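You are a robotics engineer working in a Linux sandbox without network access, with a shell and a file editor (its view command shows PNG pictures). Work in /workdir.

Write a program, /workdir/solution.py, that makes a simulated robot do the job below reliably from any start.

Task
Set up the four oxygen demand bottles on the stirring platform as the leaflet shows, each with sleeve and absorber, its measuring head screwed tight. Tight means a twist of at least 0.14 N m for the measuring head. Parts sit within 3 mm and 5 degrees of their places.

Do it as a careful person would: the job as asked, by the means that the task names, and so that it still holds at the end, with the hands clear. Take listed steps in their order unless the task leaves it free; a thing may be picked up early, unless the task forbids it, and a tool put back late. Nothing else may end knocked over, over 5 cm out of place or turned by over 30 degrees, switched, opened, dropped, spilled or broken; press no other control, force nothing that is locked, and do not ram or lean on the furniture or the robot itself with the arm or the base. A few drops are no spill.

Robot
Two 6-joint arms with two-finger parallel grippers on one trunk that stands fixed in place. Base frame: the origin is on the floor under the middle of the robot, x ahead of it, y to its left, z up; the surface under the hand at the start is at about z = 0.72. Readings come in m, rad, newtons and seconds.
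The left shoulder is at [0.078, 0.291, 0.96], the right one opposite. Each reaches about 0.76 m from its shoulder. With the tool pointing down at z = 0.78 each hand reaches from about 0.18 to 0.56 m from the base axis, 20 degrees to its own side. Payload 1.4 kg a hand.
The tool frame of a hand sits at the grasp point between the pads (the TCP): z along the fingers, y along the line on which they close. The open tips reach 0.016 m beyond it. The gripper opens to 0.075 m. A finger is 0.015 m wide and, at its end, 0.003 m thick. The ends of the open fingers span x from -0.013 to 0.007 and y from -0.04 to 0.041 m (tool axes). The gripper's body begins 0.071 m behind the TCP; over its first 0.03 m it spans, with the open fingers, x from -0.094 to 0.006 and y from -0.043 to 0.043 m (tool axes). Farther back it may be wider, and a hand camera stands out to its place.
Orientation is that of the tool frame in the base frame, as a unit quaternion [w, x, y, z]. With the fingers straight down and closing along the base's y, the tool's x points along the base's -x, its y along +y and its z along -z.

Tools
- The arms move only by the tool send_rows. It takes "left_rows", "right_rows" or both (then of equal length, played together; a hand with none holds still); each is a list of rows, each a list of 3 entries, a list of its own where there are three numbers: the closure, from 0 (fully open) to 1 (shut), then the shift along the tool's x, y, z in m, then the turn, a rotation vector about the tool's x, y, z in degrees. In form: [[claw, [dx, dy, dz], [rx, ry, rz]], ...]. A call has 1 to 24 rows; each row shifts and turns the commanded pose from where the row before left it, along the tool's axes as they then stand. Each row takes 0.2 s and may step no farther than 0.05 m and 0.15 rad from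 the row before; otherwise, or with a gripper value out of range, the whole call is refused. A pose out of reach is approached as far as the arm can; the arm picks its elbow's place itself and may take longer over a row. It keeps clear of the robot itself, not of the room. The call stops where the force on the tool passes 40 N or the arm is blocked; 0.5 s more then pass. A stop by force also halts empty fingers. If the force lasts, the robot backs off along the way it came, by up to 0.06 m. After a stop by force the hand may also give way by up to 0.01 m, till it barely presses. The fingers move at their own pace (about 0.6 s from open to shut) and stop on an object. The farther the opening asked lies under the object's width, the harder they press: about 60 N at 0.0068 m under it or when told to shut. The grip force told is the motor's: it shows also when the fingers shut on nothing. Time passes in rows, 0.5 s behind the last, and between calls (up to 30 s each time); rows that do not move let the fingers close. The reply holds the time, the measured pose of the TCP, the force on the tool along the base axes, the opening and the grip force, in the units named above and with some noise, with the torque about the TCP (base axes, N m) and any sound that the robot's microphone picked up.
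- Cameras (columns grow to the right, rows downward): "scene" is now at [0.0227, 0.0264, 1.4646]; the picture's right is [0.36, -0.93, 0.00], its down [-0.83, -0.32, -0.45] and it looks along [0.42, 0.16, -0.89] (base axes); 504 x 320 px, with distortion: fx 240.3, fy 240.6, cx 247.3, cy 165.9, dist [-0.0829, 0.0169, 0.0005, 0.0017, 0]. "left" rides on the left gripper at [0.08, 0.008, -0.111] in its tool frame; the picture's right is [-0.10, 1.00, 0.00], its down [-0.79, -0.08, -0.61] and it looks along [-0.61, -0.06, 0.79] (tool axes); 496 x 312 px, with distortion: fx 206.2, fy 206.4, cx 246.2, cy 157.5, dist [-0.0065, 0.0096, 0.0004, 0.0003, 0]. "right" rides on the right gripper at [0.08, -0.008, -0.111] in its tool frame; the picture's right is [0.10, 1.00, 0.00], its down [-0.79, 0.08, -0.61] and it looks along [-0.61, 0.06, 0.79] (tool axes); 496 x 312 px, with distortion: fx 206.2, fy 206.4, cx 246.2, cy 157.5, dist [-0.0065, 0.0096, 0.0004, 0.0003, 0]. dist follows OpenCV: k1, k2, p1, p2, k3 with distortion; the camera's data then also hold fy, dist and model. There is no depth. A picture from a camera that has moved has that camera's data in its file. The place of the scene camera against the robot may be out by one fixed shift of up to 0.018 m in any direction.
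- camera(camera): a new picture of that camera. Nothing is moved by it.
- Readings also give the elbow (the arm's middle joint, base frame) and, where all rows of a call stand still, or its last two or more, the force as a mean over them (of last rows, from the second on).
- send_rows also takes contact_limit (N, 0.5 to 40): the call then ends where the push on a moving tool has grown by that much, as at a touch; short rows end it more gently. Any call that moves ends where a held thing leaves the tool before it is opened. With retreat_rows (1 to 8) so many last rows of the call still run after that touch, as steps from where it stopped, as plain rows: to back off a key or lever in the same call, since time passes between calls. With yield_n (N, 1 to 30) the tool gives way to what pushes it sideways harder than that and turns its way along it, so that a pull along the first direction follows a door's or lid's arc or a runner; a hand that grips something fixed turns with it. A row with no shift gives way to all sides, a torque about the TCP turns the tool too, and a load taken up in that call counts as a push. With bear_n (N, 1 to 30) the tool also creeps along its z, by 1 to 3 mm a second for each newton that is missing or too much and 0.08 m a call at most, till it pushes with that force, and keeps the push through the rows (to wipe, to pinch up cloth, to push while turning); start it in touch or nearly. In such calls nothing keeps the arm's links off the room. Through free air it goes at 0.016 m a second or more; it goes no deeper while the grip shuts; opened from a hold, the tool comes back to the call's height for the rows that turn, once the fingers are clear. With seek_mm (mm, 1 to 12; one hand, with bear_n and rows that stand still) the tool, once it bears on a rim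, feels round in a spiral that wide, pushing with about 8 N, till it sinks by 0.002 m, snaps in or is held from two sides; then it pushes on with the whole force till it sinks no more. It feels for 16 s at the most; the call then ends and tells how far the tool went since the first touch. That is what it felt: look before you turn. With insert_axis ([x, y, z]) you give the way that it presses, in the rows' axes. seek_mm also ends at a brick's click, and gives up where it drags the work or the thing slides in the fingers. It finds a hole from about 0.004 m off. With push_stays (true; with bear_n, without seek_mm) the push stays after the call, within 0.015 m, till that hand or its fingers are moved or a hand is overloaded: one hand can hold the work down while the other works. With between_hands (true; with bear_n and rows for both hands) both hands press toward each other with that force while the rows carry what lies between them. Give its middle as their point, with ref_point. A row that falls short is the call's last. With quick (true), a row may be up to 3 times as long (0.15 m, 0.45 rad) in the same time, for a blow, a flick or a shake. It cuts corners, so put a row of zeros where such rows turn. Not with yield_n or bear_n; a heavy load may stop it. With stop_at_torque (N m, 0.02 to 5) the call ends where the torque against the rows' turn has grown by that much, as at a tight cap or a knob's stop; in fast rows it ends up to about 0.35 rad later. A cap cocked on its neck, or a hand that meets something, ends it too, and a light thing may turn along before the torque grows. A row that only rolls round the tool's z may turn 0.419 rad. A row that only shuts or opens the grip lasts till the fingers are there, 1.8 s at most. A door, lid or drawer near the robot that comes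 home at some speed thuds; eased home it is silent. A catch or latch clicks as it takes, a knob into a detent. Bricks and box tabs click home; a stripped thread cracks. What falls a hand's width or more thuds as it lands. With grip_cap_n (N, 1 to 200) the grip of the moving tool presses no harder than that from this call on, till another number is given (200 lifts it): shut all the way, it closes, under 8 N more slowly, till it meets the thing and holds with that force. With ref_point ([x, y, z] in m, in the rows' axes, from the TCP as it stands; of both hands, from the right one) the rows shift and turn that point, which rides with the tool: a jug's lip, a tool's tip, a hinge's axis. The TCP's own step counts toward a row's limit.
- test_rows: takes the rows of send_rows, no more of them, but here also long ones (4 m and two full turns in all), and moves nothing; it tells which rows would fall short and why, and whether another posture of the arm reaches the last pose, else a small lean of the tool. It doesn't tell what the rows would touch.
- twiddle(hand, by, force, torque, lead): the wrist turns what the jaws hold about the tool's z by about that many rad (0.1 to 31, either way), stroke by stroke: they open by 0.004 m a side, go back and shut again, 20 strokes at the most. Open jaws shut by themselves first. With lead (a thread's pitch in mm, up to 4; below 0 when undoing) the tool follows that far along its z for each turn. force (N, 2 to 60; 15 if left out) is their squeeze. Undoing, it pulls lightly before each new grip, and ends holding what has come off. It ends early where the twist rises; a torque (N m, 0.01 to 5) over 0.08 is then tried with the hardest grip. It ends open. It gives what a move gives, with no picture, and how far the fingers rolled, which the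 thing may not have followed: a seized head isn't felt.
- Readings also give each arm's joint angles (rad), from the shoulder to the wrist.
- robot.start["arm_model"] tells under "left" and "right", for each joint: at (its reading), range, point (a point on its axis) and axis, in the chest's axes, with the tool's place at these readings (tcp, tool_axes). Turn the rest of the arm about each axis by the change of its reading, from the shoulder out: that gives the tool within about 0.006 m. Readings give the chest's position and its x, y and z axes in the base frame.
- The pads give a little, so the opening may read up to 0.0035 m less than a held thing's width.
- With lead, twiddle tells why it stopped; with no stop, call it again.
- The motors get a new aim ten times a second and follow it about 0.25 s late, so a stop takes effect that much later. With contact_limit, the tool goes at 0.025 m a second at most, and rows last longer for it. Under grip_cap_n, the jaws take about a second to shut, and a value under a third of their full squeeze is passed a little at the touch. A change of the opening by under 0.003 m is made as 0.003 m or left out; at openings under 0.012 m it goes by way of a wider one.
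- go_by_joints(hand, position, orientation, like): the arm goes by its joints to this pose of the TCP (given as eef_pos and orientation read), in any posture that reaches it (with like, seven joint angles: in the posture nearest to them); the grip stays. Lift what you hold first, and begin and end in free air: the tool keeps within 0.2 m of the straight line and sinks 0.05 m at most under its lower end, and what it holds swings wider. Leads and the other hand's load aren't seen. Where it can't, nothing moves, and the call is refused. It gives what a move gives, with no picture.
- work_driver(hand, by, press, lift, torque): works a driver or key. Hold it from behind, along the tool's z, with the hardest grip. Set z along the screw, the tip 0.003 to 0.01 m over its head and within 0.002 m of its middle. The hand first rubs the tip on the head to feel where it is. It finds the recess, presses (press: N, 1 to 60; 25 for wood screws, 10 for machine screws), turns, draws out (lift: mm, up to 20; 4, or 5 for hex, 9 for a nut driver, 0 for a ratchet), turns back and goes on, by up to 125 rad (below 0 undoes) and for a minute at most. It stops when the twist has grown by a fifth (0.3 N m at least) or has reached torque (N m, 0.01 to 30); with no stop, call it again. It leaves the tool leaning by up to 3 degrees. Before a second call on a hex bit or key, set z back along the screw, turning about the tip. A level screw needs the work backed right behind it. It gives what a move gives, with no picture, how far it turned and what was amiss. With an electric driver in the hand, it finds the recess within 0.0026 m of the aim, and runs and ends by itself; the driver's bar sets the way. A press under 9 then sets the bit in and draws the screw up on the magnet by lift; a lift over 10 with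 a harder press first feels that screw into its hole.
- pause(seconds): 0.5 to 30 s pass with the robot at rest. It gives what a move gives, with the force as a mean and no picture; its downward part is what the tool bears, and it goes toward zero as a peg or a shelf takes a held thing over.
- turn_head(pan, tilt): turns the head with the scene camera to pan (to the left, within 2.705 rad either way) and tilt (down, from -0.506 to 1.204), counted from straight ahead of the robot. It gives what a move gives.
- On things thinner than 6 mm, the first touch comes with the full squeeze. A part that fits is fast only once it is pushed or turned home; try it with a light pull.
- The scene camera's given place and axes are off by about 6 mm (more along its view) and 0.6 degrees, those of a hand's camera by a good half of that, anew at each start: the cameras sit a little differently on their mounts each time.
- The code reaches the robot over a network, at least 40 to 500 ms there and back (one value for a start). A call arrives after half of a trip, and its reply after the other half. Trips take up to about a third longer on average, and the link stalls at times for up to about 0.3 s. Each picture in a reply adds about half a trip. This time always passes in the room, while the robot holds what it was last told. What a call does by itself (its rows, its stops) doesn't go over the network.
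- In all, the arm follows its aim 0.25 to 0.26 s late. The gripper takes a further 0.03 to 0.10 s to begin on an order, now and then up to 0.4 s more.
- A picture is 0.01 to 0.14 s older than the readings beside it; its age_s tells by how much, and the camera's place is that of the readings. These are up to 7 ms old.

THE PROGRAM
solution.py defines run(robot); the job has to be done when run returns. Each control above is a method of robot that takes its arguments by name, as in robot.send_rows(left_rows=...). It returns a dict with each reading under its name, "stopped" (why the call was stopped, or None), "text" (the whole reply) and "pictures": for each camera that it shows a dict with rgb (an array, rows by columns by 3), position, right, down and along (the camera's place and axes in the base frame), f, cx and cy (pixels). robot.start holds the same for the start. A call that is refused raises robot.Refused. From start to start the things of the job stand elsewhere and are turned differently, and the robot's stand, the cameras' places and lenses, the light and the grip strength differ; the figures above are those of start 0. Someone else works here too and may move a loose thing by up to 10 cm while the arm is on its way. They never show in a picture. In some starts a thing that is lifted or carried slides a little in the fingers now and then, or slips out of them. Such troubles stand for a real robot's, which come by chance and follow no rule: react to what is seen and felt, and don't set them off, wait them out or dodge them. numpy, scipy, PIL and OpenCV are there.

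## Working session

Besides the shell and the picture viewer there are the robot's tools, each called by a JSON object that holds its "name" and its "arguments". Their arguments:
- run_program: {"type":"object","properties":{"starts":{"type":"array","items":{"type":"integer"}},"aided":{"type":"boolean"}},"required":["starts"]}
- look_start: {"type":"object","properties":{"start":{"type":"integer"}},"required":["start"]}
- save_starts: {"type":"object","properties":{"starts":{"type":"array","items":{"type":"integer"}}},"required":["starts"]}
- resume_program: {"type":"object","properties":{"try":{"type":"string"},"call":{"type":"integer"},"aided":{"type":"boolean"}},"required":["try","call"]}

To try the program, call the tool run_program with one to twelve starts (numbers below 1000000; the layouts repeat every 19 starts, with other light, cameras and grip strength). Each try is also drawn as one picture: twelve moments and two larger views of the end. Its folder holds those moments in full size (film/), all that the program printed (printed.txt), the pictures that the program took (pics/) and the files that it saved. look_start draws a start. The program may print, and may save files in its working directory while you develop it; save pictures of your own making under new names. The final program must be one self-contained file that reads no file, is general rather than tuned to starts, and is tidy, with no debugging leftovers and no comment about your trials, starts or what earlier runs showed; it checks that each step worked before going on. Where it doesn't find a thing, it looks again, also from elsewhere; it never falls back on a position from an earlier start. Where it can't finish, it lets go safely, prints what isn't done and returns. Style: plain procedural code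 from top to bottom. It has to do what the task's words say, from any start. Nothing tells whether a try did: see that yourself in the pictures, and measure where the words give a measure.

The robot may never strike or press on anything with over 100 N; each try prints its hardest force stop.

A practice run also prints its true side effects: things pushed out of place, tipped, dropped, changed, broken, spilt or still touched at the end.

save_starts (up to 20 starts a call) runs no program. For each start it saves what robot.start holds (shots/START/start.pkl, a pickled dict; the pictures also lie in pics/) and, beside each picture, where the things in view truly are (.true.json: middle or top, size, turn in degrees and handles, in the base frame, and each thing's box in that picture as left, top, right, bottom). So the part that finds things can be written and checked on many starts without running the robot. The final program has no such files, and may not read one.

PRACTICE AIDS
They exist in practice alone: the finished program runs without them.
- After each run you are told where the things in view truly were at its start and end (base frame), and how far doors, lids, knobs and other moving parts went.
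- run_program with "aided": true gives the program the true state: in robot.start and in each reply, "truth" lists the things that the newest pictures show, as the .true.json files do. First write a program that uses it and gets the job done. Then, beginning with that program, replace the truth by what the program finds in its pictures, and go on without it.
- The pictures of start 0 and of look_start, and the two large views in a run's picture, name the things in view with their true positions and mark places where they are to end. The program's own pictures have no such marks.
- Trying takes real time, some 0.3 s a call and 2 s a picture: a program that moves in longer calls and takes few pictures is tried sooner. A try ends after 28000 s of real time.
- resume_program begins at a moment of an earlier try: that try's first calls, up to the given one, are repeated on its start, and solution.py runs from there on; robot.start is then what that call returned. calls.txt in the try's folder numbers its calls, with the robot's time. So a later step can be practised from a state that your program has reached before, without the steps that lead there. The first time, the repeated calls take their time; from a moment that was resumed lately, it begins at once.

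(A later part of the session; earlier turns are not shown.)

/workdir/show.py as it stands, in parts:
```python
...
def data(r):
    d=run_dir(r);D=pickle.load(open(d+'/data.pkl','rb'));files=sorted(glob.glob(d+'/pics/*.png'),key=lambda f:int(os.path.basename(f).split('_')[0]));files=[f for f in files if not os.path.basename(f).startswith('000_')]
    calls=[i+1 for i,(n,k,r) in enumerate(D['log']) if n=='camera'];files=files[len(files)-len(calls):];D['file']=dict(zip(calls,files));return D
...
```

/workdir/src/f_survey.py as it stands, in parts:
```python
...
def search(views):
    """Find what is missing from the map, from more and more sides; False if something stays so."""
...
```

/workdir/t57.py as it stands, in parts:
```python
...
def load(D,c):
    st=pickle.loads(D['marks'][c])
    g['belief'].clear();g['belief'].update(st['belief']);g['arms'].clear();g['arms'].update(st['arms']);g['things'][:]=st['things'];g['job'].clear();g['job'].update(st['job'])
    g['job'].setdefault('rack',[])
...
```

View /workdir/v/x.png

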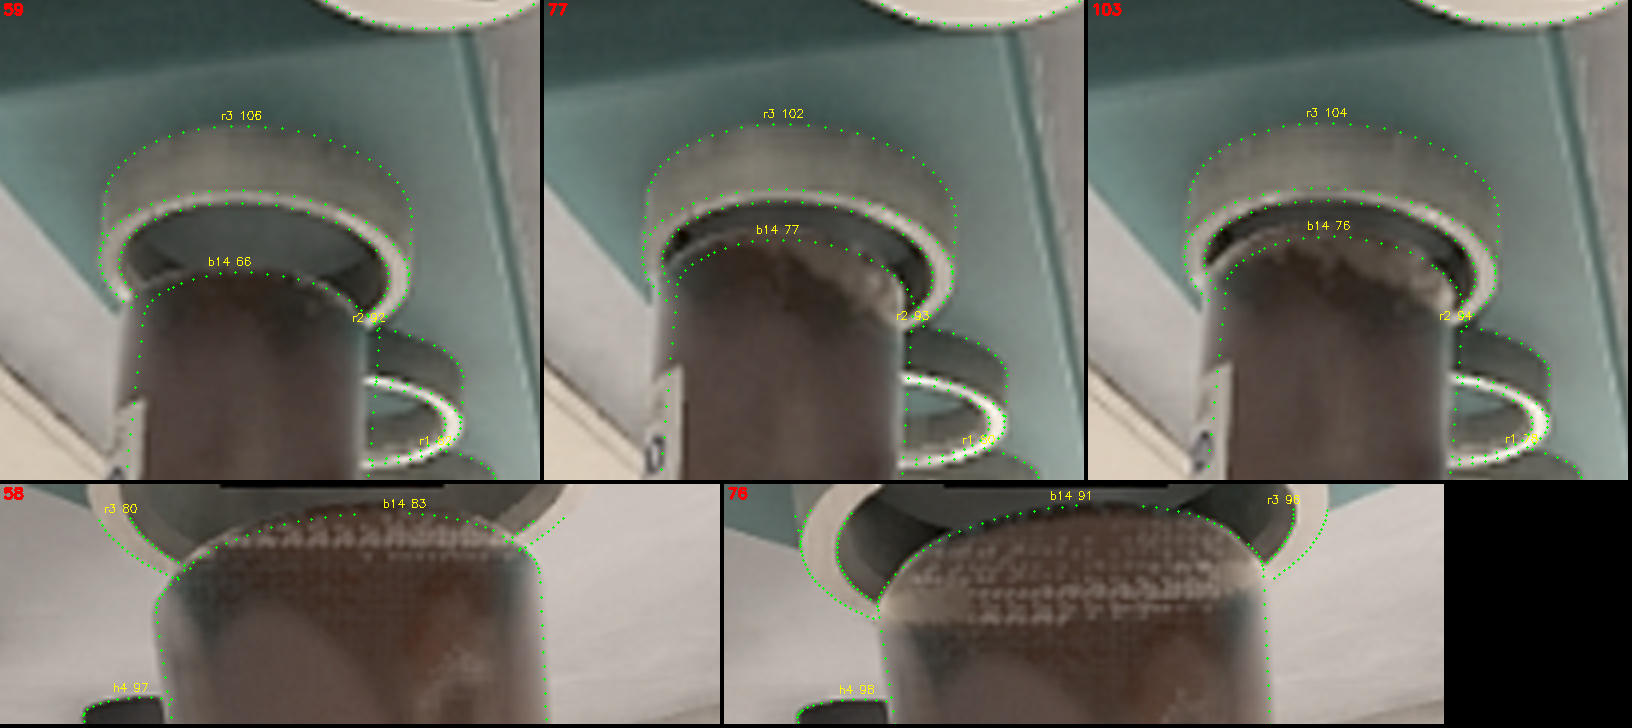

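```bash
cd /workdir && grep -n "^def " src/c_vision.py src/b_belief.py && sed -n 1,345p src/c_vision.py
```

```text
src/c_vision.py:3:def picture_axes(picture):
src/c_vision.py:8:def camera_frame(view):
src/c_vision.py:19:def keep(view):
src/c_vision.py:28:def project(view, points):
src/c_vision.py:40:def pixels(view, points):
src/c_vision.py:44:def sample(image, uv):
src/c_vision.py:52:def blank_out(mask, uv):
src/c_vision.py:56:def free_of_fingers(view):
src/c_vision.py:73:def colour_maps(view):
src/c_vision.py:91:def new_view(camera, picture):
src/c_vision.py:101:def find_edges(view, uv, normals, is_stripe, reach):
src/c_vision.py:119:def fit_edges(view, shape, slopes, prior, x, blur=0.5):
src/c_vision.py:134:def locate_mount(hand, views):
src/c_vision.py:163:def behind(profile, points, eye):
src/c_vision.py:182:def contour(kind, eye, spacing):
src/c_vision.py:213:def body_frame(thing):
src/c_vision.py:221:def whole_arm(hand):
src/c_vision.py:228:def hidden_by_robot(view, points):
src/c_vision.py:243:def outline(view, thing, spacing=2.5):
src/c_vision.py:270:def align(view):
src/c_vision.py:293:def colour_contrast(view, shape, uv):
src/c_vision.py:300:def border_merit(view, shape, uv):
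src/c_vision.py:310:def best_start(view, shape, flow, spread):
src/c_vision.py:323:def fit_score(view, shape, uv, support):
src/c_vision.py:327:def measure(view, thing):
src/c_vision.py:370:def digest(view):
src/c_vision.py:392:def photograph(camera):
src/c_vision.py:396:def look(camera):
src/c_vision.py:400:def shows(view, thing):
src/c_vision.py:405:def shown(marks, cameras):
src/c_vision.py:413:def stencil(kind, axis):
src/c_vision.py:436:def unexplained(view, known):
src/c_vision.py:448:def likeness(views, kind, spots, frames):
src/c_vision.py:469:def add_thing(kind, place, frame):
src/c_vision.py:480:def forget(thing):
src/c_vision.py:488:def confirmed(views, thing):
src/c_vision.py:500:def likely_spots(views, kind, cues):
src/c_vision.py:514:def untaken(kind, spots):
src/c_vision.py:520:def best_foot(views, kind, spots, frame, merit):
src/c_vision.py:532:def detect(views, kind, least):
src/c_vision.py:556:def unchanged(spots):
src/c_vision.py:568:def darker_at_foot(view, absorber):
src/c_vision.py:577:def trial(views, kind, place, frame):
src/c_vision.py:595:def best_fit(views, kind, spots):
src/c_vision.py:609:def row_of(kind):
src/c_vision.py:616:def stand_of(kind, half_length, half_width):
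src/c_vision.py:624:def find_leaflet(view):
src/c_vision.py:652:def posts(kind, place, axis=UP):
src/c_vision.py:663:def occupied(clear_at=()):
src/c_vision.py:672:def obstacles(clear_at=()):
src/b_belief.py:3:def new_unknowns(mean, sigma):
src/b_belief.py:11:def loosen(at, sigma):
src/b_belief.py:15:def restate(at, mean, sigma, slopes=None):
src/b_belief.py:24:def begin_belief():
src/b_belief.py:34:def take_readings(reply):
src/b_belief.py:53:def sag(hand, q, weight):
src/b_belief.py:58:def joint_errors(hand):
src/b_belief.py:65:def true_pose(hand, q):
src/b_belief.py:72:def hand_frame(hand):
src/b_belief.py:80:def joints_for(hand, point, axes):
src/b_belief.py:86:def joint_margin(hand, point, axes):
src/b_belief.py:93:def carried(slopes, lever):
src/b_belief.py:98:def thing_frame(thing):
src/b_belief.py:112:def looseness(thing):
src/b_belief.py:124:def unsettle(thing, share=1.0):
src/b_belief.py:128:def foot(thing):
src/b_belief.py:132:def foot_and_axis(thing):
src/b_belief.py:137:def middle_of(thing):
src/b_belief.py:142:def rest_at(thing, place, frame, sigma, slopes):
src/b_belief.py:149:def every(kind):
src/b_belief.py:153:def loose(kind):
src/b_belief.py:157:def held(hand):
# ---------------------------------------------------------------- pictures

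def picture_axes(picture):
    left, _, right = np.linalg.svd(np.array([picture['right'], picture['down'], picture['along']]).T)
    return left @ right


def camera_frame(view):
    """The true place and axes of the camera at a fresh or kept view, and their slopes."""
    if 'at' in view:
        errors = belief['mean'][view['at']]
        return (view['pose'][0] + errors[:3], rotation(errors[3:]) @ view['pose'][1],
                np.eye(len(belief['mean']))[view['at']])
    point, axes, slopes = hand_frame(view['camera'])
    place, turn = arms[view['camera']]['mount']
    return point + axes @ place, axes @ turn, carried(slopes, axes @ place)


def keep(view):
    """Let the filter go on refining the pose from which a hand's picture was taken."""
    at = new_unknowns(np.zeros(6), np.zeros(6))
    eye, axes, slopes = camera_frame(view)
    restate(at, np.zeros(6), np.zeros(6), slopes)
    view.update(at=at, pose=(eye, axes))
    return view


def project(view, points):
    """Pixels of points that are given in the camera's own axes."""
    depth = np.maximum(points[..., 2], 1e-3)
    x, y = points[..., 0] / depth, points[..., 1] / depth
    k1, k2, p1, p2, k3 = view['dist']
    r2 = np.minimum(x * x + y * y, 3.0)
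    gain = 1 + r2 * (k1 + r2 * (k2 + r2 * k3))
    u = view['f'] * (x * gain + 2 * p1 * x * y + p2 * (r2 + 2 * x * x)) + view['cx']
    v = view['fy'] * (y * gain + p1 * (r2 + 2 * y * y) + 2 * p2 * x * y) + view['cy']
    return np.clip(np.stack([u, v], -1), -3000, 3000)


def pixels(view, points):
    return project(view, (points - view['eye']) @ view['axes'])


def sample(image, uv):
    """The image between its pixels; zero outside it."""
    flat = uv.reshape(-1, 2).astype(np.float32)
    padded = np.pad(flat, ((0, 256 - len(flat) % 256), (0, 0))).reshape(-1, 256, 2)
    values = cv2.remap(image, padded, None, cv2.INTER_LINEAR)
    return values.reshape(padded.size // 2, -1)[:len(flat)].reshape(uv.shape[:-1] + image.shape[2:])


def blank_out(mask, uv):
    cv2.fillConvexPoly(mask, cv2.convexHull(np.round(uv).reshape(-1, 2).astype(np.int32)), 0)


def free_of_fingers(view):
    """A mask of the pixels in which a camera isn't looking at its own hand."""
    mask = np.ones(view['rgb'].shape[:2], np.float32)
    if view['camera'] in SIDE:
        place, axes = arms[view['camera']]['mount']
        pad = np.array([0, arms[view['camera']]['opening'] / 2, 0])
        finger = np.vstack([[[-0.06, 0.025, -0.085], [0.0067, 0.025, -0.075],
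                             [0.0067, 0.025, -0.052]], FINGER, [[-0.07, 0, -0.075]]]) + pad
        rail = np.array([[0.007, 0.058, -0.062], [0.007, -0.058, -0.062], [0, -0.058, -0.13],
                         [0, 0.058, -0.13]])
        for shape in (finger, finger * [1, -1, 1], rail):
            uv = project(view, (shape - place) @ axes)
            cv2.fillPoly(mask, [np.round(uv).astype(np.int32)], 0)
    mask[:3] = mask[-3:] = mask[:, :3] = mask[:, -3:] = 0
    return cv2.erode(mask, np.ones((5, 5)))


def colour_maps(view):
    """For each kind, how much each pixel looks like it, counted from the grey of the bench."""
    logs = np.log(cv2.GaussianBlur(view['rgb'], (0, 0), 0.7) + 4)
    light, red = logs.mean(2), logs[..., 0] - logs[..., 1]
    grey = (view['free'] > 0) & (light >= np.percentile(light[view['free'] > 0], 35))
    red -= np.median(red[grey])
    small = np.uint8(np.clip(light[::4, ::4] * 45, 0, 255))
    around = cv2.resize(cv2.medianBlur(small, 21), light.shape[::-1]) / np.float32(45)
    thin = light - cv2.morphologyEx(light, cv2.MORPH_OPEN, np.ones((15, 15)))
    teal = ramp(red, -0.1, -0.3)
    shade = light - np.median(light[grey])
    return {'ring': (ramp(thin, 0.1, 0.35) - teal + 1) / 2,
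            'head': ramp(light - around, 0.03, 0.25) * (1 - teal),
            'sleeve': ramp(red, 0.4, 0.75), 'bottle': ramp(red, 0.05, 0.22) * ramp(shade, -0.15, -0.5),
            'collar': ramp(shade, -0.45, -0.9) * ramp(np.abs(red), 0.3, 0.15),
            'absorber': ramp(light - around, 0.0, 0.2) * ramp(thin, 0.05, 0.25) * (1 - teal)}


def new_view(camera, picture):
    view = dict(picture, camera=camera, rgb=picture['rgb'].astype(np.float32), fits={})
    if camera == 'scene':
        view.update(at=belief['scene'], pose=(view['position'], picture_axes(view)))
    view['free'] = free_of_fingers(view)
    view['maps'] = colour_maps(view)
    view['eye'], view['axes'], _ = camera_frame(view)
    return view


def find_edges(view, uv, normals, is_stripe, reach):
    """Offset and strength of the colour edge or dark stripe nearest each pixel along its normal."""
    steps = np.arange(-reach - 2, reach + 2.1, 0.5)
    line = uv[:, None] + steps[:, None] * normals[:, None]
    tangents = normals[:, None, ::-1] * [0.8, -0.8]
    colours = sum(sample(view['rgb'], line + k * tangents) for k in (-1, 0, 1)) / 3
    change = colours[:, 3:-1] - colours[:, 1:-3]
    change = np.linalg.norm(change[:, :-2] + 2 * change[:, 1:-1] + change[:, 2:], axis=-1) / 4
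    dip = (np.minimum(colours[:, :-6], colours[:, 6:]) + colours[:, :-6] + colours[:, 6:]) / 3
    change[is_stripe] = np.maximum(dip - colours[:, 3:-3], 0).sum(-1)[is_stripe] * 0.6
    before, peak, after, steps = change[:, :-2], change[:, 1:-1], change[:, 2:], steps[4:-4]
    merit = ((peak >= before) & (peak > after)) * np.sqrt(peak) * np.exp(-(steps / reach) ** 2 / 2)
    best = np.arange(len(uv)), merit.argmax(1)
    bow = np.minimum(before - 2 * peak + after, -1e-6)[best]
    offsets = steps[best[1]] + np.clip(0.25 * (before - after)[best] / bow, -0.5, 0.5)
    return offsets, peak[best] * (merit[best] > 0)


def fit_edges(view, shape, slopes, prior, x, blur=0.5):
    """Refine the numbers x, which move a shape's pixels by their slopes, till these lie on edges."""
    across = np.einsum('ni,nik->nk', shape['normals'], slopes)
    for reach in blur + np.array([2.5, 1.5, 1.0]):
        offsets, strength = find_edges(view, shape['uv'] + slopes @ x, shape['normals'],
                                       shape['stripe'], round(2 * reach) / 2)
        found = offsets + across @ x
        for _ in range(3):
            support = ramp(strength, 2, 12) / (1 + ((found - across @ x) / (0.4 * reach)) ** 2)
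            weights = support / blur ** 2 * min(1, 40 / len(support))
            information, pull = across.T @ (across * weights[:, None]), across.T @ (weights * found)
            x = np.linalg.solve(information + np.linalg.inv(prior), pull)
    return x, information, pull, support.mean()


def locate_mount(hand, views):
    """Find from the outline of the open fingers where the hand's camera truly sits."""
    place, axes = arms[hand]['mount']
    spots = np.r_[np.linspace(0.1, 2.95, 36), 3.5, np.linspace(4.3, 6.6, 24)]
    edge = np.stack([np.interp(spots, range(len(FINGER)), c) for c in FINGER.T], 1)
    edge[:, 1] += arms[hand]['opening'] / 2
    run_on = edge + 1e-4 * unit(np.diff(FINGER, axis=0))[spots.astype(int)]
    edge, run_on = [np.vstack([points, points * [1, -1, 1]]) - place for points in (edge, run_on)]
    normals = unit(project(views[0], run_on @ axes) - project(views[0], edge @ axes))[:, ::-1]
    normals *= np.repeat([[-1, 1], [1, -1]], len(spots), 0)
    shifts = np.array(list(itertools.product(np.arange(-0.012, 0.0121, 0.0015), repeat=3)))
    tried = project(views[0], (edge - shifts[:, None]) @ axes)
    contrast = 0
    for view in views:
        light = cv2.GaussianBlur(np.log(view['rgb'].mean(2) + 20), (0, 0), 1)
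        step = sample(light, tried + 2 * normals) - sample(light, tried - 2 * normals)
        contrast += np.clip(step, -0.5, 0.5).mean(1)
    shift = shifts[contrast.argmax()]
    uv = project(views[0], (edge - shift) @ axes)
    slopes = np.stack([project(views[0], (edge - shift - d) @ axes) - uv
                       for d in 1e-5 * np.eye(3)], -1) / 1e-5
    shape = {'uv': uv, 'normals': normals, 'stripe': np.zeros(len(uv), bool)}
    fits = [fit_edges(view, shape, slopes, 0.002 ** 2 * np.eye(3), np.zeros(3)) for view in views]
    shift = shift + np.linalg.solve(sum(fit[1] for fit in fits), sum(fit[2] for fit in fits))
    arms[hand]['mount'] = place + shift, axes


# ---------------------------------------------------------------- outlines

def behind(profile, points, eye):
    """Which points a round body hides from the eye; all are given in the body's own axes."""
    start, run = profile[:-1], np.diff(profile, axis=0)
    nr, nz = run[:, 1], -run[:, 0]
    plane = nr * start[:, 0] + nz * start[:, 1]
    rays = eye - points
    e, f = plane - nz * points[:, 2:], -nz * rays[:, 2:]
    a = nr ** 2 * (rays[:, :2] ** 2).sum(1, keepdims=True) - f * f
    b = nr ** 2 * (rays[:, :2] * points[:, :2]).sum(1, keepdims=True) - e * f
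    c = nr ** 2 * (points[:, :2] ** 2).sum(1, keepdims=True) - e * e
    root = np.sqrt(np.maximum(b * b - a * c, 0)) * (nr != 0)
    t = (np.stack([root, -root]) - b) / np.where(a == 0, 1e-30, a)
    r = np.hypot(points[:, :1] + t * rays[:, :1], points[:, 1:2] + t * rays[:, 1:2])
    z = points[:, 2:] + t * rays[:, 2:]
    share = ((r - start[:, 0]) * run[:, 0] + (z - start[:, 1]) * run[:, 1]) / (run ** 2).sum(1)
    met = np.abs(nr * r + nz * z - plane) < 1e-5 * np.hypot(nr, nz)
    return (met & (t > 1e-4) & (t < 1) & (share >= 0) & (share <= 1)).any((0, 2))


def contour(kind, eye, spacing):
    """Points, tangents and normals along a round body's flanks (0), rims (1) and stripes (2)."""
    profile = PROFILE[kind]
    run = np.diff(profile, axis=0)
    facing = unit(run[:, ::-1] * [1, -1])
    away, toward = np.hypot(eye[0], eye[1]), np.arctan2(eye[1], eye[0])
    rows = []
    for i, (r, z) in enumerate(profile[:-1]):
        cos = (r - facing[i, 1] * (eye[2] - z) / max(facing[i, 0], 1e-6)) / away
        if facing[i, 0] > 0.05 and abs(cos) < 1:
            count = max(1, round(np.hypot(*run[i]) * away / np.hypot(away, eye[2] - z) / spacing))
            rows += [[*(profile[i] + run[i] * (k + 0.5) / count), sign * np.arccos(cos), *facing[i], 0]
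                     for k in range(count) for sign in (-1, 1)]
        if i and r:
            angles = np.linspace(0, 2 * np.pi, max(12, int(2 * np.pi * r / spacing)), endpoint=False)
            below, above = [(away * np.cos(angles) - r) * n[0] + (eye[2] - z) * n[1] > 0
                            for n in facing[i - 1:i + 1]]
            convex = run[i - 1] @ facing[i] > 0
            shown = (below != above) & convex | below & above & (i in CREASES.get(kind, []))
            normal = unit(facing[i - 1] + facing[i])
            rows += [[r, z, angle, *normal, 1] for angle in angles[shown]]
    rows += [[RADIUS[kind], z, angle, 1, 0, 2] for z in STRIPES.get(kind, []) for angle in (-0.6, 0, 0.6)
             if spacing < 0.0033 * away / np.hypot(away, eye[2] - z)]
    r, z, angle, nr, nz, style = np.array(rows).T[..., None]
    out = heading(toward + angle[:, 0])
    points, normals = out * r + UP * z, out * nr + UP * nz
    tangents = np.where(style, np.cross(UP, out), UP * nr - out * nz)
    seen = ~behind(profile, points + 1e-4 * normals, eye)
    return points[seen], tangents[seen], normals[seen], style[seen, 0] == 2


def body_frame(thing):
    """Foot and axes of a thing as it looks; a held sleeve is squeezed flat."""
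    place, axes, _ = thing_frame(thing)
    if thing['hand'] and thing['kind'] == 'sleeve':
        axes = axes * [1, np.clip(arms[thing['hand']]['opening'] / 0.0302, 0.4, 1), 1]
    return place, axes


def whole_arm(hand):
    """The balls of an arm as it stands, with more of them from the chest up to the elbow."""
    centres, radii = arm_balls(hand, *hand_frame(hand)[:2], arms[hand]['opening'])
    upper = np.vstack([shoulder(hand) - UP * 0.05, np.linspace(shoulder(hand), centres[-5], 6)])
    return np.vstack([centres, upper]), np.r_[radii, np.full(7, 0.04)]


def hidden_by_robot(view, points):
    """Which points lie behind the robot's chest or behind an arm other than the camera's own."""
    eye = view['eye']
    rays = points - eye
    share = (CHEST[6] - eye[2]) / np.minimum(rays[..., 2], -1e-6)
    level = eye + rays * share[..., None]
    hidden = (share > 0) & (share < 1) & (np.abs(level[..., :2]) < CHEST[3:5]).all(-1)
    for centres, radii in view['balls']:
        along = unit(rays) @ (centres - eye).T
        aside = ((centres - eye) ** 2).sum(1) - along ** 2
        nearer = (along > 0) & (along < np.linalg.norm(rays, axis=-1, keepdims=True) + radii)
        hidden |= (nearer & (aside < (radii + 0.002) ** 2)).any(-1)
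    return hidden


def outline(view, thing, spacing=2.5):
    """The part of a thing's outline that should show in the view: points, pixels, their normals."""
    place, axes = body_frame(thing)
    kind, eye = 'collar' if axes[2, 2] < -0.9 else thing['kind'], view['eye']
    middle = (place + axes[:, 2] * HEIGHT[kind] / 2 - eye) @ view['axes']
    if middle[2] < 0.04 or np.abs(middle[:2]).max() > 1.5 * middle[2]:
        return None
    scale = view['f'] / middle[2]
    *vectors, stripe = contour(kind, np.linalg.solve(axes, eye - place), spacing / scale)
    points, tangents, normals = vectors[0] @ axes.T + place, vectors[1] @ axes.T, vectors[2] @ axes.T
    uv = pixels(view, points)
    across = unit(pixels(view, points + 1e-4 * tangents) - uv)[:, ::-1] * [1, -1]
    across[((pixels(view, points + 1e-4 * normals) - uv) * across).sum(1) < 0] *= -1
    seen = (sample(view['free'], uv) > 0.99) & ~hidden_by_robot(view, points)
    if kind == 'absorber' and not thing['hand'] and upright(axes[:, 2]):
        seen &= points[:, 2] > TABLE + 0.028
    for other, (origin, frame) in view['bodies']:
        aside = np.cross(unit(place - eye), origin - eye)
        if other is not thing and np.linalg.norm(aside) < 0.16:
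            local = (np.vstack([points, eye]) - origin) @ np.linalg.inv(frame).T
            seen &= ~behind(PROFILE[other['kind']] * [1.02, 1], local[:-1], local[-1])
    if seen.sum() < 8:
        return None
    return {'kind': kind, 'points': points[seen], 'uv': uv[seen], 'normals': across[seen],
            'stripe': stripe[seen], 'share': seen.mean(), 'scale': scale}


def align(view):
    """While a camera's pose is still vague, first bring all outlines onto their colours at once."""
    eye, axes, slopes = camera_frame(view)
    spread = slopes @ belief['cov'] @ slopes.T + np.diag([0.002 ** 2] * 3 + [0] * 3)
    if np.trace(spread[3:, 3:]) < 0.02 ** 2:
        return
    shapes = list(filter(None, (outline(view, thing, 6) for thing in things)))
    best = np.zeros((40, 6))
    for blur, scatter, count in ((3, 1.1, 80), (2.5, 0.25, 25), (2, 0.12, 20), (1.5, 0.06, 20)):
        tried = np.repeat(best, count, 0)
        tried += scatter * job['random'].multivariate_normal(np.zeros(6), spread, len(tried))
        turned = Rotation.from_rotvec(tried[:, 3:]).as_matrix() @ axes
        merit = -0.05 * (tried @ np.linalg.inv(spread) * tried).sum(1)
        for shape in shapes:
            colour = cv2.GaussianBlur(view['maps'][shape['kind']], (0, 0), blur)
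            uv = project(view, (shape['points'] - eye - tried[:, None, :3]) @ turned)
            step = shape['normals'] * blur * (0.8 if shape['kind'] in ('ring', 'absorber') else 1.5)
            contrast = sample(colour, uv - step) - sample(colour, uv + step)
            merit += (contrast * sample(view['free'], uv + step)).sum(1) / np.sqrt(len(step))
        best = tried[np.argsort(-merit)[:40]]
    belief['mean'] += belief['cov'] @ slopes.T @ np.linalg.solve(spread, best[0])


def colour_contrast(view, shape, uv):
    """How much more the inside of an outline at these pixels has its kind's colour than the outside."""
    step = shape['normals'] * max(1.3, 8 * SOFTNESS[shape['kind']] * shape['scale'])
    colour = view['maps'][shape['kind']]
    return (sample(colour, uv - step) - sample(colour, uv + step)).mean(-1)


def border_merit(view, shape, uv):
    """How well an outline, put at each of several sets of pixels, lies on edges and on its colour."""
    inner, middle, outer = [sample(view['rgb'], uv + k * shape['normals']) for k in (-1.3, 0, 1.3)]
    dip = np.maximum(np.minimum(inner, outer) - middle, 0).sum(-1) * 2
    edge = np.where(shape['stripe'], dip, np.linalg.norm(inner - outer, axis=-1))
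    merit = (edge / (edge + 30) * sample(view['free'], uv + 1.3 * shape['normals'])).mean(-1)
    white = shape['kind'] in ('head', 'absorber')
    return merit + 0.6 * ramp(shape['scale'] * white, 800, 500) * colour_contrast(view, shape, uv)


def best_start(view, shape, flow, spread):
    """The change of pose, within the spread, at which an outline fits best."""
    root = np.linalg.cholesky(spread)
    _, sizes, modes = np.linalg.svd((flow @ root).reshape(-1, 6) / np.sqrt(len(flow)), False)
    counts = np.minimum(3 * sizes[:3] + [1, 1, 0], [22, 22, 6]).astype(int)
    tried = np.array(list(itertools.product(*[range(-n, n + 1) for n in counts]))) / sizes[:3]
    tried = tried[(tried ** 2).sum(1) < 16]
    starts, some = tried @ modes[:3] @ root.T, slice(None, None, len(flow) // 70 + 1)
    merit = border_merit(view, dict(shape, normals=shape['normals'][some], stripe=shape['stripe'][some]),
                         shape['uv'][some] + np.einsum('nik,sk->sni', flow[some], starts))
    return starts[np.argmax(merit - 0.012 * (tried ** 2).sum(1))]


def fit_score(view, shape, uv, support):
    return support + np.clip(colour_contrast(view, shape, uv), 0, 0.2)


def measure(view, thing):
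    """Fit a thing's outline in the view and update the filter; return how well the outline fits."""
    view['eye'], view['axes'], camera_slopes = camera_frame(view)
    shape = outline(view, thing)
    if not shape:
        return None
    points, uv = shape['points'], shape['uv']
    place, _, slopes = thing_frame(thing)
    slopes = slopes - carried(camera_slopes, place - view['eye'])
    spread = slopes @ belief['cov'] @ slopes.T
    wide = spread + slopes[:, thing['at']] @ looseness(thing) @ slopes[:, thing['at']].T + 1e-10 * np.eye(6)
    moves = [np.broadcast_to(axis, points.shape) for axis in np.eye(3)]
    moves += [np.cross(axis, points - place) for axis in np.eye(3)]
    flow = np.stack([pixels(view, points + 1e-5 * move) - uv for move in moves], -1) / 1e-5

    # Besides the pose, the whole outline may be a little shifted, swollen or skewed.
    blur = 0.3 + shape['scale'] * SOFTNESS[thing['kind']]
    flaws = np.dstack([np.broadcast_to(np.eye(2), (len(uv), 2, 2)),
                       shape['normals'] * ~shape['stripe'][:, None],
```

```bash
cd /workdir && sed -n 345,412p src/c_vision.py; sed -n 24,127p src/b_belief.py; cat replay.py | head -60
```

```text
                       shape['normals'] * ~shape['stripe'][:, None],
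                       np.kron((uv - uv.mean(0))[:, None], np.eye(2))])
    flaw_cov = np.diag([0.15 + blur / 3] * 2 + [blur] + [0.004] * 4) ** 2
    start = np.r_[best_start(view, shape, flow, wide), np.zeros(7)]
    x, information, pull, support = fit_edges(view, shape, np.dstack([flow, flaws]),
                                              block_diag(wide, flaw_cov), start, max(blur, 0.5))
    mix = information[:6, 6:] @ np.linalg.inv(information[6:, 6:] + np.linalg.inv(flaw_cov))
    information, pull = information[:6, :6] - mix @ information[6:, :6], pull[:6] - mix @ pull[6:]

    gain = np.linalg.inv(np.eye(6) + information @ spread)
    surprise = pull @ x[:6] - pull @ spread @ gain @ pull
    fit = dict(shape, uv=uv + flow @ x[:6], surprise=surprise)
    fit['score'] = fit_score(view, shape, fit['uv'], support)
    fit['seen'] = fit['score'] > 0.62 and (surprise < 16 or fit['score'] > 0.7 and shape['share'] > 0.5)
    if fit['seen'] and surprise >= 16:
        unsettle(thing)
        gain = np.linalg.inv(np.eye(6) + information @ wide)
    if fit['seen']:
        link = belief['cov'] @ slopes.T
        belief['mean'] += link @ gain @ pull
        belief['cov'] -= link @ gain @ information @ link.T
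        belief['cov'] = (belief['cov'] + belief['cov'].T) / 2
    return fit


def digest(view):
    """Update the filter with all that a fresh view shows: first what stands, then what is held."""
    before = belief['mean'].copy(), belief['cov'].copy()
    view['balls'] = [whole_arm(hand) for hand in SIDE if hand != view['camera']]
    view['bodies'] = [(thing, body_frame(thing)) for thing in things]
    align(view)
    for thing in sorted(things, key=lambda t: (bool(t['hand']), KINDS.index(t['kind']))):
        view['fits'][id(thing)] = measure(view, thing)
    seen = [fit['seen'] for fit in view['fits'].values() if fit]
    view['trusted'] = sum(seen) >= 0.4 * len(seen)
    if not view['trusted']:
        belief['mean'], belief['cov'] = before
    for thing in things if view['trusted'] else []:
        fit = view['fits'][id(thing)]
        if fit and fit['seen']:
            thing['missed'] = 0
        elif fit and fit['share'] > 0.6 and len(fit['uv']) > 20:
            thing['missed'] += 1
    view['eye'], view['axes'], _ = camera_frame(view)
    return view


def photograph(camera):
    return new_view(camera, job['robot'].camera(camera=camera)['pictures'][camera])


def look(camera):
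    return digest(photograph(camera))


def shows(view, thing):
    fit = view['fits'].get(id(thing))
    return bool(view['trusted'] and fit and fit['seen'])


def shown(marks, cameras):
    """Look with each of the cameras; whether any of these things shows in any picture."""
    views = [look(camera) for camera in cameras]
    return any(shows(view, thing) for view in views for thing in marks)


# ---------------------------------------------------------------- finding things

def begin_belief():
    """An arm's errors are 6 joint offsets, 6 that change as it moves, and shifts of tool and base."""
    belief.update(mean=np.zeros(0), cov=np.zeros((0, 0)), spare=[])
    belief['scene'] = new_unknowns(np.zeros(6), [0.008] * 3 + [0.01] * 3)
    for hand in SIDE:
        sigma = np.r_[np.radians([0.5, 0.5, 0.5, 3, 3, 3]), PLAY, [0.003] * 3, 0.005, 0.005, 0.003]
        arms[hand] = {'at': new_unknowns(np.zeros(18), sigma), 'claw': 0.0, 'load': 0.0,
                      'borne': 0.0, 'bias': np.zeros(6), 'parked': False}


def take_readings(reply):
    """Store the arms' readings; the farther an arm has moved, the less is known of its play."""
    for hand, arm in arms.items():
        q = np.delete(reply[hand + '_joint angles'], 2)
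        point, _, jacobian = forward(hand, q)
        lever = jacobian[:3]
        q += lever.T @ np.linalg.solve(lever @ lever.T + 0.01 * np.eye(3),
                                       reply[hand + '_eef_pos'] - point)
        moved = np.maximum(np.abs(q - arm.get('q', q)) - 0.001, 0)
        kept = np.exp(-moved.sum() - moved / [0.01, 0.3, 0.3, 0.3, 0.3, 0.3])
        at = arm['at'][6:12]
        belief['mean'][at] *= kept
        belief['cov'][at, :] *= kept[:, None]
        belief['cov'][:, at] *= kept
        loosen(at, PLAY * np.sqrt(1 - kept ** 2))
        arm.update(q=q, opening=reply[hand + '_opening'], squeeze=reply[hand + '_grasp_force'],
                   twist=reply[hand + '_wrist_torque'][2])


def sag(hand, q, weight):
    """By how much the joints' aim must lead for the hand to carry this weight."""
    return forward(hand, q)[2][2] * weight / STIFFNESS if weight else np.zeros(6)


def joint_errors(hand):
    """True joint angles less those read, with the bending under the load."""
    arm = arms[hand]
    errors = belief['mean'][arm['at']]
    return errors[:6] + errors[6:12] - 0.18 * sag(hand, arm['q'], arm['borne'])


def true_pose(hand, q):
    """The true TCP, tool axes and Jacobian at these readings."""
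    point, axes, jacobian = forward(hand, q + joint_errors(hand))
    errors = belief['mean'][arms[hand]['at']]
    return point + axes @ errors[12:15] + errors[15:], axes, jacobian


def hand_frame(hand):
    """The true TCP and tool axes, and how they shift and turn with each unknown of the filter."""
    point, axes, jacobian = true_pose(hand, arms[hand]['q'])
    slopes = np.zeros((6, len(belief['mean'])))
    slopes[:, arms[hand]['at']] = np.hstack([jacobian, jacobian, np.eye(6, 3) @ axes, np.eye(6, 3)])
    return point, axes, slopes


def joints_for(hand, point, axes):
    """The readings at which the hand truly has this pose."""
    errors = belief['mean'][arms[hand]['at']]
    return inverse(hand, point - axes @ errors[12:15] - errors[15:], axes) - joint_errors(hand)


def joint_margin(hand, point, axes):
    """How far the joints stay from their limits at a pose; zero or less if it is out of reach."""
    q = joints_for(hand, point, axes)
    q[..., 2] += min(joint_errors(hand)[2], 0)
    return np.minimum(q - LOWEST, HIGHEST - q).min(-1)


def carried(slopes, lever):
    """The slopes of a frame, taken at a point that rides with it."""
    return np.vstack([slopes[:3] + np.cross(slopes[3:].T, lever).T, slopes[3:]])


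def thing_frame(thing):
    """A thing's foot, its axes and their slopes; a held thing's numbers count from the hand."""
    x = belief['mean'][thing['at']]
    if thing['hand']:
        point, axes, slopes = hand_frame(thing['hand'])
    else:
        point, axes, slopes = np.zeros(3), np.eye(3), np.zeros((6, len(belief['mean'])))
    axes = axes @ thing['frame']
    slopes = carried(slopes, axes @ x[:3])
    slopes[:3, thing['at'][:3]] = axes
    slopes[3:, thing['at'][3:]] = axes[:, :2]
    return point + axes @ x[:3], axes @ rotation([x[3], x[4], 0]), slopes


def looseness(thing):
    """The covariance by which a thing may shift and swing, on the bench or in the grip."""
    if thing['hand']:
        x, _, z = belief['mean'][thing['at'][:3]]
        swing = 0.04 * np.array([z, 0, -x, 0, 1])
        return np.diag([0.0015, 0.0002, 0.002, 0.003, 0]) ** 2 + np.outer(swing, swing)
    shift = np.diag([0.003, 0.003, 0.0005]) @ thing['frame'] @ np.eye(3, 5)
    up = thing['frame'][2]
    swing = 0.06 * np.r_[np.cross(up, [0, 0, -HEIGHT[thing['kind']] / 2]), up[:2]]
    return shift.T @ shift + np.outer(swing, swing)


def unsettle(thing, share=1.0):
    belief['cov'][np.ix_(thing['at'], thing['at'])] += share ** 2 * looseness(thing)


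import os;os.environ['OMP_NUM_THREADS']=os.environ['OPENBLAS_NUM_THREADS']='1'
from show import *
class Done(BaseException): pass
class Replay:
    class Refused(Exception): pass
    def __init__(s,r,until=10**9,hook=None): s.D=data(r);s.start=s.D['start'];s.n=0;s.until=min(until,len(s.D['log']));s.hook=hook
    def __getattr__(s,name):
        def call(**kw):
            if s.n>=s.until: raise Done()
            n,k,r=s.D['log'][s.n];s.n+=1
            if n!=name: print('diverged',s.n,n,name);raise Done()
            if n=='camera': r=dict(r,pictures={c:dict(p,rgb=cv2.imread(s.D['file'][s.n])[...,::-1].copy()) for c,p in r['pictures'].items()})
            return r
        return call
def program(r=None):
    g={};f=run_dir(r)+'/solution.py' if r else '/workdir/solution.py';os.makedirs('/tmp/rp',exist_ok=True);os.chdir('/tmp/rp');exec(compile(open(f).read(),f,'exec'),g);return g
def replay(g,rob):
    try: g['dev_main'](g['Tap'](rob))
    except (Done,RuntimeError): pass
    os.chdir('/workdir')
```

```bash
cd /workdir && cat > t64.py <<'E'
import glob,re,sys,collections
for pat in sys.argv[1:]:
  for d in sorted(glob.glob('runs/'+pat+'*')):
    out=[];cur=None;n=0
    for l in open(d+'/dev.txt'):
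        if 'CARRY' in l:
            if n: out.append((cur,n))
            m=l.split();cur=m[0]+' '+m[2]+' '+re.search(r'(left|right) \[.*\]',l)[0].replace('  ',' ');n=0
        if 'lower False' in l or 'line_up False' in l: n+=1
    if n: out.append((cur,n))
    print(d[5:],out)
E
python3 t64.py 043 046
```

```text
043_start5702 [('#26 b13 left [ 44. 22. -35.]', 1), ('#173 b15 left [ 72. 16. -43.]', 1), ('#1160 h5 right [48. 6. 38.]', 5), ('#1375 h5 right [52. 6. 14.]', 6)]
043_start5705 [('#947 h7 right [48. 25. 54.]', 1)]
043_start5706 []
043_start5707 []
043_start5711 []
043_start5712 []
043_start5713 []
043_start5714 []
043_start5715 []
043_start5718 []
046_start5719 [('#120 b15 left [ 36. 27. -45.]', 1)]
046_start5720 [('#100 b14 left [ 36. 18. -50.]', 1)]
046_start5721 []
046_start5722 []
046_start5723 []
046_start5725 []
046_start5727 []
046_start5728 [('#26 b14 left [ 64. 23. -37.]', 6), ('#290 b14 left [ 68. 39. -13.]', 5)]
046_start5729 []
046_start5735 []
046_start5736 [('#1038 h5 right [28. 5. 61.]', 1)]
046_start5737 []
```

```bash
cd /workdir && python3 - <<'E'
import pickle,numpy as np
np.set_printoptions(precision=3,suppress=True,linewidth=200)
for run,cs in [('046_start5728',[197,198,199,200,201,202,210,226,228,230,231,232]),('046_start5735',[345,346,347,348,349]),('043_start5706',[1003,1004,1005,1006])]:
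    D=pickle.load(open(f'runs/{run}/data.pkl','rb'))
    print(run)
    for c in cs:
        n,k,r=D['log'][c-1]
        print(c,n,*[f"{h[0]} {np.round(r[h+'_eef_pos'],3)} q{np.delete(r[h+'_joint angles'],2).round(2)}" for h in ('left','right')],[l for l in r['text'].split('\n') if 'leant' in l])
E
grep -v "look\|let_go" runs/046_start5735/dev.txt | awk -F'[# ]' '$2>290 && $2<380' | cut -c1-200;  grep -v "look\|let_go" runs/043_start5706/dev.txt | awk -F'[# ]' '$2>985 && $2<1015' | cut -c1-200
```

```text
046_start5728
197 send_rows l [0.744 0.487 0.793] q[-0.23  1.32  1.08 -0.61  1.75  0.04] r [ 0.596 -0.026  0.926] q[ 0.3   0.89  1.    0.51  0.77 -0.71] []
198 send_rows l [0.744 0.487 0.795] q[-0.23  1.31  1.09 -0.63  1.75  0.04] r [ 0.596 -0.026  0.926] q[ 0.3   0.89  1.    0.51  0.77 -0.71] []
199 send_rows l [0.744 0.487 0.796] q[-0.23  1.31  1.1  -0.65  1.75  0.04] r [ 0.596 -0.026  0.926] q[ 0.3   0.89  1.    0.51  0.77 -0.71] []
200 send_rows l [0.744 0.487 0.798] q[-0.23  1.31  1.11 -0.67  1.75  0.04] r [ 0.596 -0.026  0.926] q[ 0.3   0.89  1.    0.51  0.77 -0.71] ['the left forearm leant on something, up to 8 N']
201 send_rows l [0.746 0.487 0.805] q[-0.23  1.31  1.11 -0.7   1.75  0.05] r [ 0.596 -0.026  0.926] q[ 0.3   0.89  1.    0.51  0.77 -0.71] ['the left forearm leant on something, up to 8 N']
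202 send_rows l [0.747 0.488 0.809] q[-0.23  1.31  1.11 -0.72  1.75  0.05] r [ 0.596 -0.026  0.926] q[ 0.3   0.89  1.    0.51  0.77 -0.71] ['the left forearm leant on something, up to 9 N']
210 send_rows l [0.749 0.488 0.815] q[-0.23  1.31  1.12 -0.74  1.75  0.04] r [ 0.596 -0.026  0.926] q[ 0.3   0.89  1.    0.51  0.77 -0.71] ['the left forearm leant on something, up to 9 N']
#300 fit sleeve 0.87 [0.325 0.145 0.733] [ 0.82 -0.54  0.17]
#309 fit sleeve 0.91 [0.325 0.145 0.733] [ 0.83 -0.54  0.17]
#313 CARRY s20 [0.3054 0.1577 0.7287] None left [116. -30. -15.] 4.4
#322 close_in True left s20 [-0.4, -0.5, 0.1]
#324 take True s20 open 0.0177 4.0
#334 line_up True s20 err [-0.3, 0.1, 0.8] in hand [7.1, -1.2, -29.1] [-1.4  1.4] open 0.0177 TRUE  dz -21.1 tilt 81
#335 lower True [-1.1, 1.0, 0.2]
#340 CARRY s20 [0.3912 0.2115 0.7289] b15 left [ 60. -15. -23.] 1.9
#348 close_in False left s20 [10.5, -7.4, 63.8]
#348 take False s20 open 0.0527 0.1
#348 RECOVER s20
#348 CARRY s20 [0.3908 0.2115 0.7291] b15 left [ 80. -15. -15.] 3.4
#357 close_in True left s20 [0.3, 0.2, -1.4]
#359 take True s20 open 0.0182 4.1
#370 line_up True s20 err [0.9, 0.4, -2.1] in hand [3.7, 0.1, -36.7] [ 0.3 -0.2] open 0.0182 TRUE [-1.0, 0.0] dz -0.2 tilt 1
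#378 line_up True s20 err [0.4, -0.4, -0.2] in hand [3.2, 0.1, -36.9] [0.3 0.4] open 0.0182 TRUE [-1.0, -1.0] dz -0.2 tilt 1
#379 lower True [-0.6, 0.1, -0.1]
#986 tightening ('left', 0.005, array([ 30., -27., -51.,  -3.,  74.]))
#998 close_in True right b12 [0.6, 0.1, -2.2]
#1005 >> ['left hand out of reach, approached as far as the arm can: row 2 (row 2: the arm would meet the other arm; short by 0.012 m and 0.0 rad)', 'the right forearm leant on something, up to 5 N']
#1006 close_in False left [] [-0.5, -1.1, 94.4]Traceback (most recent call last):
  File "<stdin>", line 8, in <module>
KeyError: 'left_eef_pos'
```

```bash
cd /workdir && python3 - <<'E'
import pickle,numpy as np
np.set_printoptions(precision=3,suppress=True,linewidth=200)
for run,cs in [('046_start5735',range(340,353)),('043_start5706',[1003,1004,1005,1006])]:
    D=pickle.load(open(f'runs/{run}/data.pkl','rb'))
    print(run)
    for c in cs:
        n,k,r=D['log'][c-1]
        if n=='camera': continue
        print(c,n,*[f"{h[0]} {np.round(r[h+'_eef_pos'],3)} q{np.delete(r[h+'_joint angles'],2).round(2)} F{r[h+'_ft_force']}" for h in ('left','right')],[l for l in r['text'].split('\n') if 'leant' in l])
    if run[-2:]=='35':
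        for x in D['log'][338][2]['truth']: print(x['name'],x['centre'],x['foot_top_z'],x['size'],x['yaw'])
E
```

```text
046_start5735
341 send_rows l [0.398 0.17  0.796] q[ 0.14  0.47  2.12  0.36  0.84 -1.37] F[1.3, 1.0, -2.3] r [ 0.292 -0.237  1.022] q[ 0.3  -0.3   1.92  1.14  1.71  0.31] F[-0.9, 0.3, -1.1] []
342 send_rows l [0.399 0.17  0.796] q[ 0.14  0.47  2.12  0.36  0.84 -1.37] F[0.5, -0.8, -1.6] r [ 0.111 -0.53   1.025] q[-1.36 -0.04  1.68  1.41  1.57  0.06] F[-0.9, 2.9, -1.1] []
343 go_by_joints l [0.399 0.17  0.796] q[ 0.14  0.47  2.12  0.36  0.84 -1.37] F[-0.7, 0.3, -1.7] r [ 0.1   -0.537  1.029] q[-1.4  -0.07  1.68  1.38  1.57  0.  ] F[0.7, -1.9, 1.3] []
344 send_rows l [0.399 0.17  0.796] q[ 0.14  0.47  2.12  0.36  0.84 -1.37] F[0.2, 0.2, -1.1] r [ 0.1   -0.537  1.029] q[-1.4  -0.07  1.68  1.38  1.57  0.  ] F[1.1, -1.4, 1.2] []
345 send_rows l [0.392 0.151 0.779] q[ 0.6   0.82  1.57  0.91  1.77 -0.81] F[-3.1, 2.9, 1.1] r [ 0.1   -0.537  1.029] q[-1.4  -0.07  1.68  1.38  1.57  0.  ] F[-0.2, 0.2, 0.3] []
347 send_rows l [0.406 0.141 0.765] q[ 0.6   0.86  1.54  0.85  1.78 -0.8 ] F[-9.5, 7.0, 11.5] r [ 0.1   -0.537  1.029] q[-1.4  -0.07  1.68  1.38  1.57  0.  ] F[0.5, -0.6, 0.9] ['the left forearm leant on something, up to 13 N']
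348 send_rows l [0.403 0.144 0.799] q[ 0.6   0.8   1.51  0.96  1.78 -0.8 ] F[-0.3, 0.2, -3.0] r [ 0.1   -0.537  1.029] q[-1.4  -0.07  1.68  1.38  1.57  0.  ] F[0.7, -1.9, 1.6] ['the left forearm leant on something, up to 14 N']
349 send_rows l [0.403 0.144 0.799] q[ 0.6   0.8   1.51  0.96  1.78 -0.8 ] F[-0.6, 0.5, -1.4] r [ 0.1   -0.537  1.029] q[-1.4  -0.07  1.68  1.38  1.57  0.  ] F[0.5, -1.7, -0.2] []
350 send_rows l [0.394 0.156 0.777] q[ 0.48  0.62  1.84  0.62  1.52 -0.96] F[2.2, -1.3, -1.4] r [ 0.1   -0.537  1.029] q[-1.4  -0.07  1.68  1.38  1.57  0.  ] F[0.3, -1.7, 0.7] []
352 send_rows l [0.396 0.155 0.782] q[ 0.48  0.61  1.84  0.61  1.52 -0.95] F[1.0, -1.7, -1.0] r [ 0.1   -0.537  1.029] q[-1.4  -0.07  1.68  1.38  1.57  0.  ] F[1.1, -1.0, 0.1] []
stirring platform [0.481, -0.009, 0.741] [0.72, 0.762] [0.37, 0.11, 0.042] 75.0
oxygen demand bottle [0.448, -0.137, 0.81] [0.748, 0.873] [0.056, 0.056, 0.125] 114.0
rubber sleeve [0.448, -0.138, 0.862] [0.839, 0.885] [0.03, 0.029, 0.046] 71.0
absorber capsule [0.315, 0.067, 0.752] [0.727, 0.777] [0.012, 0.012, 0.05] -86.0
oxygen demand bottle [0.471, -0.052, 0.81] [0.748, 0.873] [0.056, 0.056, 0.125] 11.0
rubber sleeve [0.385, 0.35, 0.743] [0.72, 0.766] [0.03, 0.029, 0.046] -151.0
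absorber capsule [0.317, 0.025, 0.752] [0.727, 0.777] [0.012, 0.012, 0.05] -86.0
oxygen demand bottle [0.493, 0.034, 0.81] [0.748, 0.873] [0.056, 0.056, 0.125] 43.0
rubber sleeve [0.4, 0.177, 0.733] [0.709, 0.757] [0.03, 0.029, 0.046] 13.0
absorber capsule [0.32, -0.017, 0.752] [0.727, 0.777] [0.012, 0.012, 0.05] -86.0
oxygen demand bottle [0.517, 0.118, 0.81] [0.748, 0.873] [0.056, 0.056, 0.125] -14.0
rubber sleeve [0.47, -0.052, 0.862] [0.839, 0.885] [0.03, 0.029, 0.046] -116.0
absorber capsule [0.323, -0.059, 0.752] [0.727, 0.777] [0.012, 0.012, 0.05] -86.0
measuring head [0.313, -0.336, 0.747] [0.72, 0.774] [0.052, 0.052, 0.054] 166.0
measuring head [0.305, -0.253, 0.747] [0.72, 0.774] [0.052, 0.052, 0.054] 151.0
measuring head [0.714, -0.195, 0.747] [0.72, 0.774] [0.052, 0.052, 0.054] -129.0
043_start5706
1004 send_rows l [0.523 0.066 0.94 ] q[0.47 0.72 1.02 0.91 1.58 0.01] F[7.8, -4.2, 2.2] r [0.522 0.061 0.82 ] q[ 0.87  0.95  1.59 -0.48  2.46  0.4 ] F[-0.2, -0.1, 1.0] []
1005 send_rows l [0.524 0.066 0.934] q[0.47 0.72 1.06 0.88 1.58 0.01] F[3.7, -1.7, 0.4] r [0.522 0.061 0.82 ] q[ 0.87  0.95  1.59 -0.48  2.46  0.4 ] F[-1.3, 0.0, 1.6] ['the right forearm leant on something, up to 5 N']
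1006 send_rows l [0.523 0.066 0.999] q[0.47 0.76 0.73 1.14 1.58 0.01] F[-10.7, 5.6, -5.6] r [0.522 0.061 0.82 ] q[ 0.87  0.95  1.59 -0.48  2.46  0.4 ] F[-0.1, -0.2, 2.9] []
```

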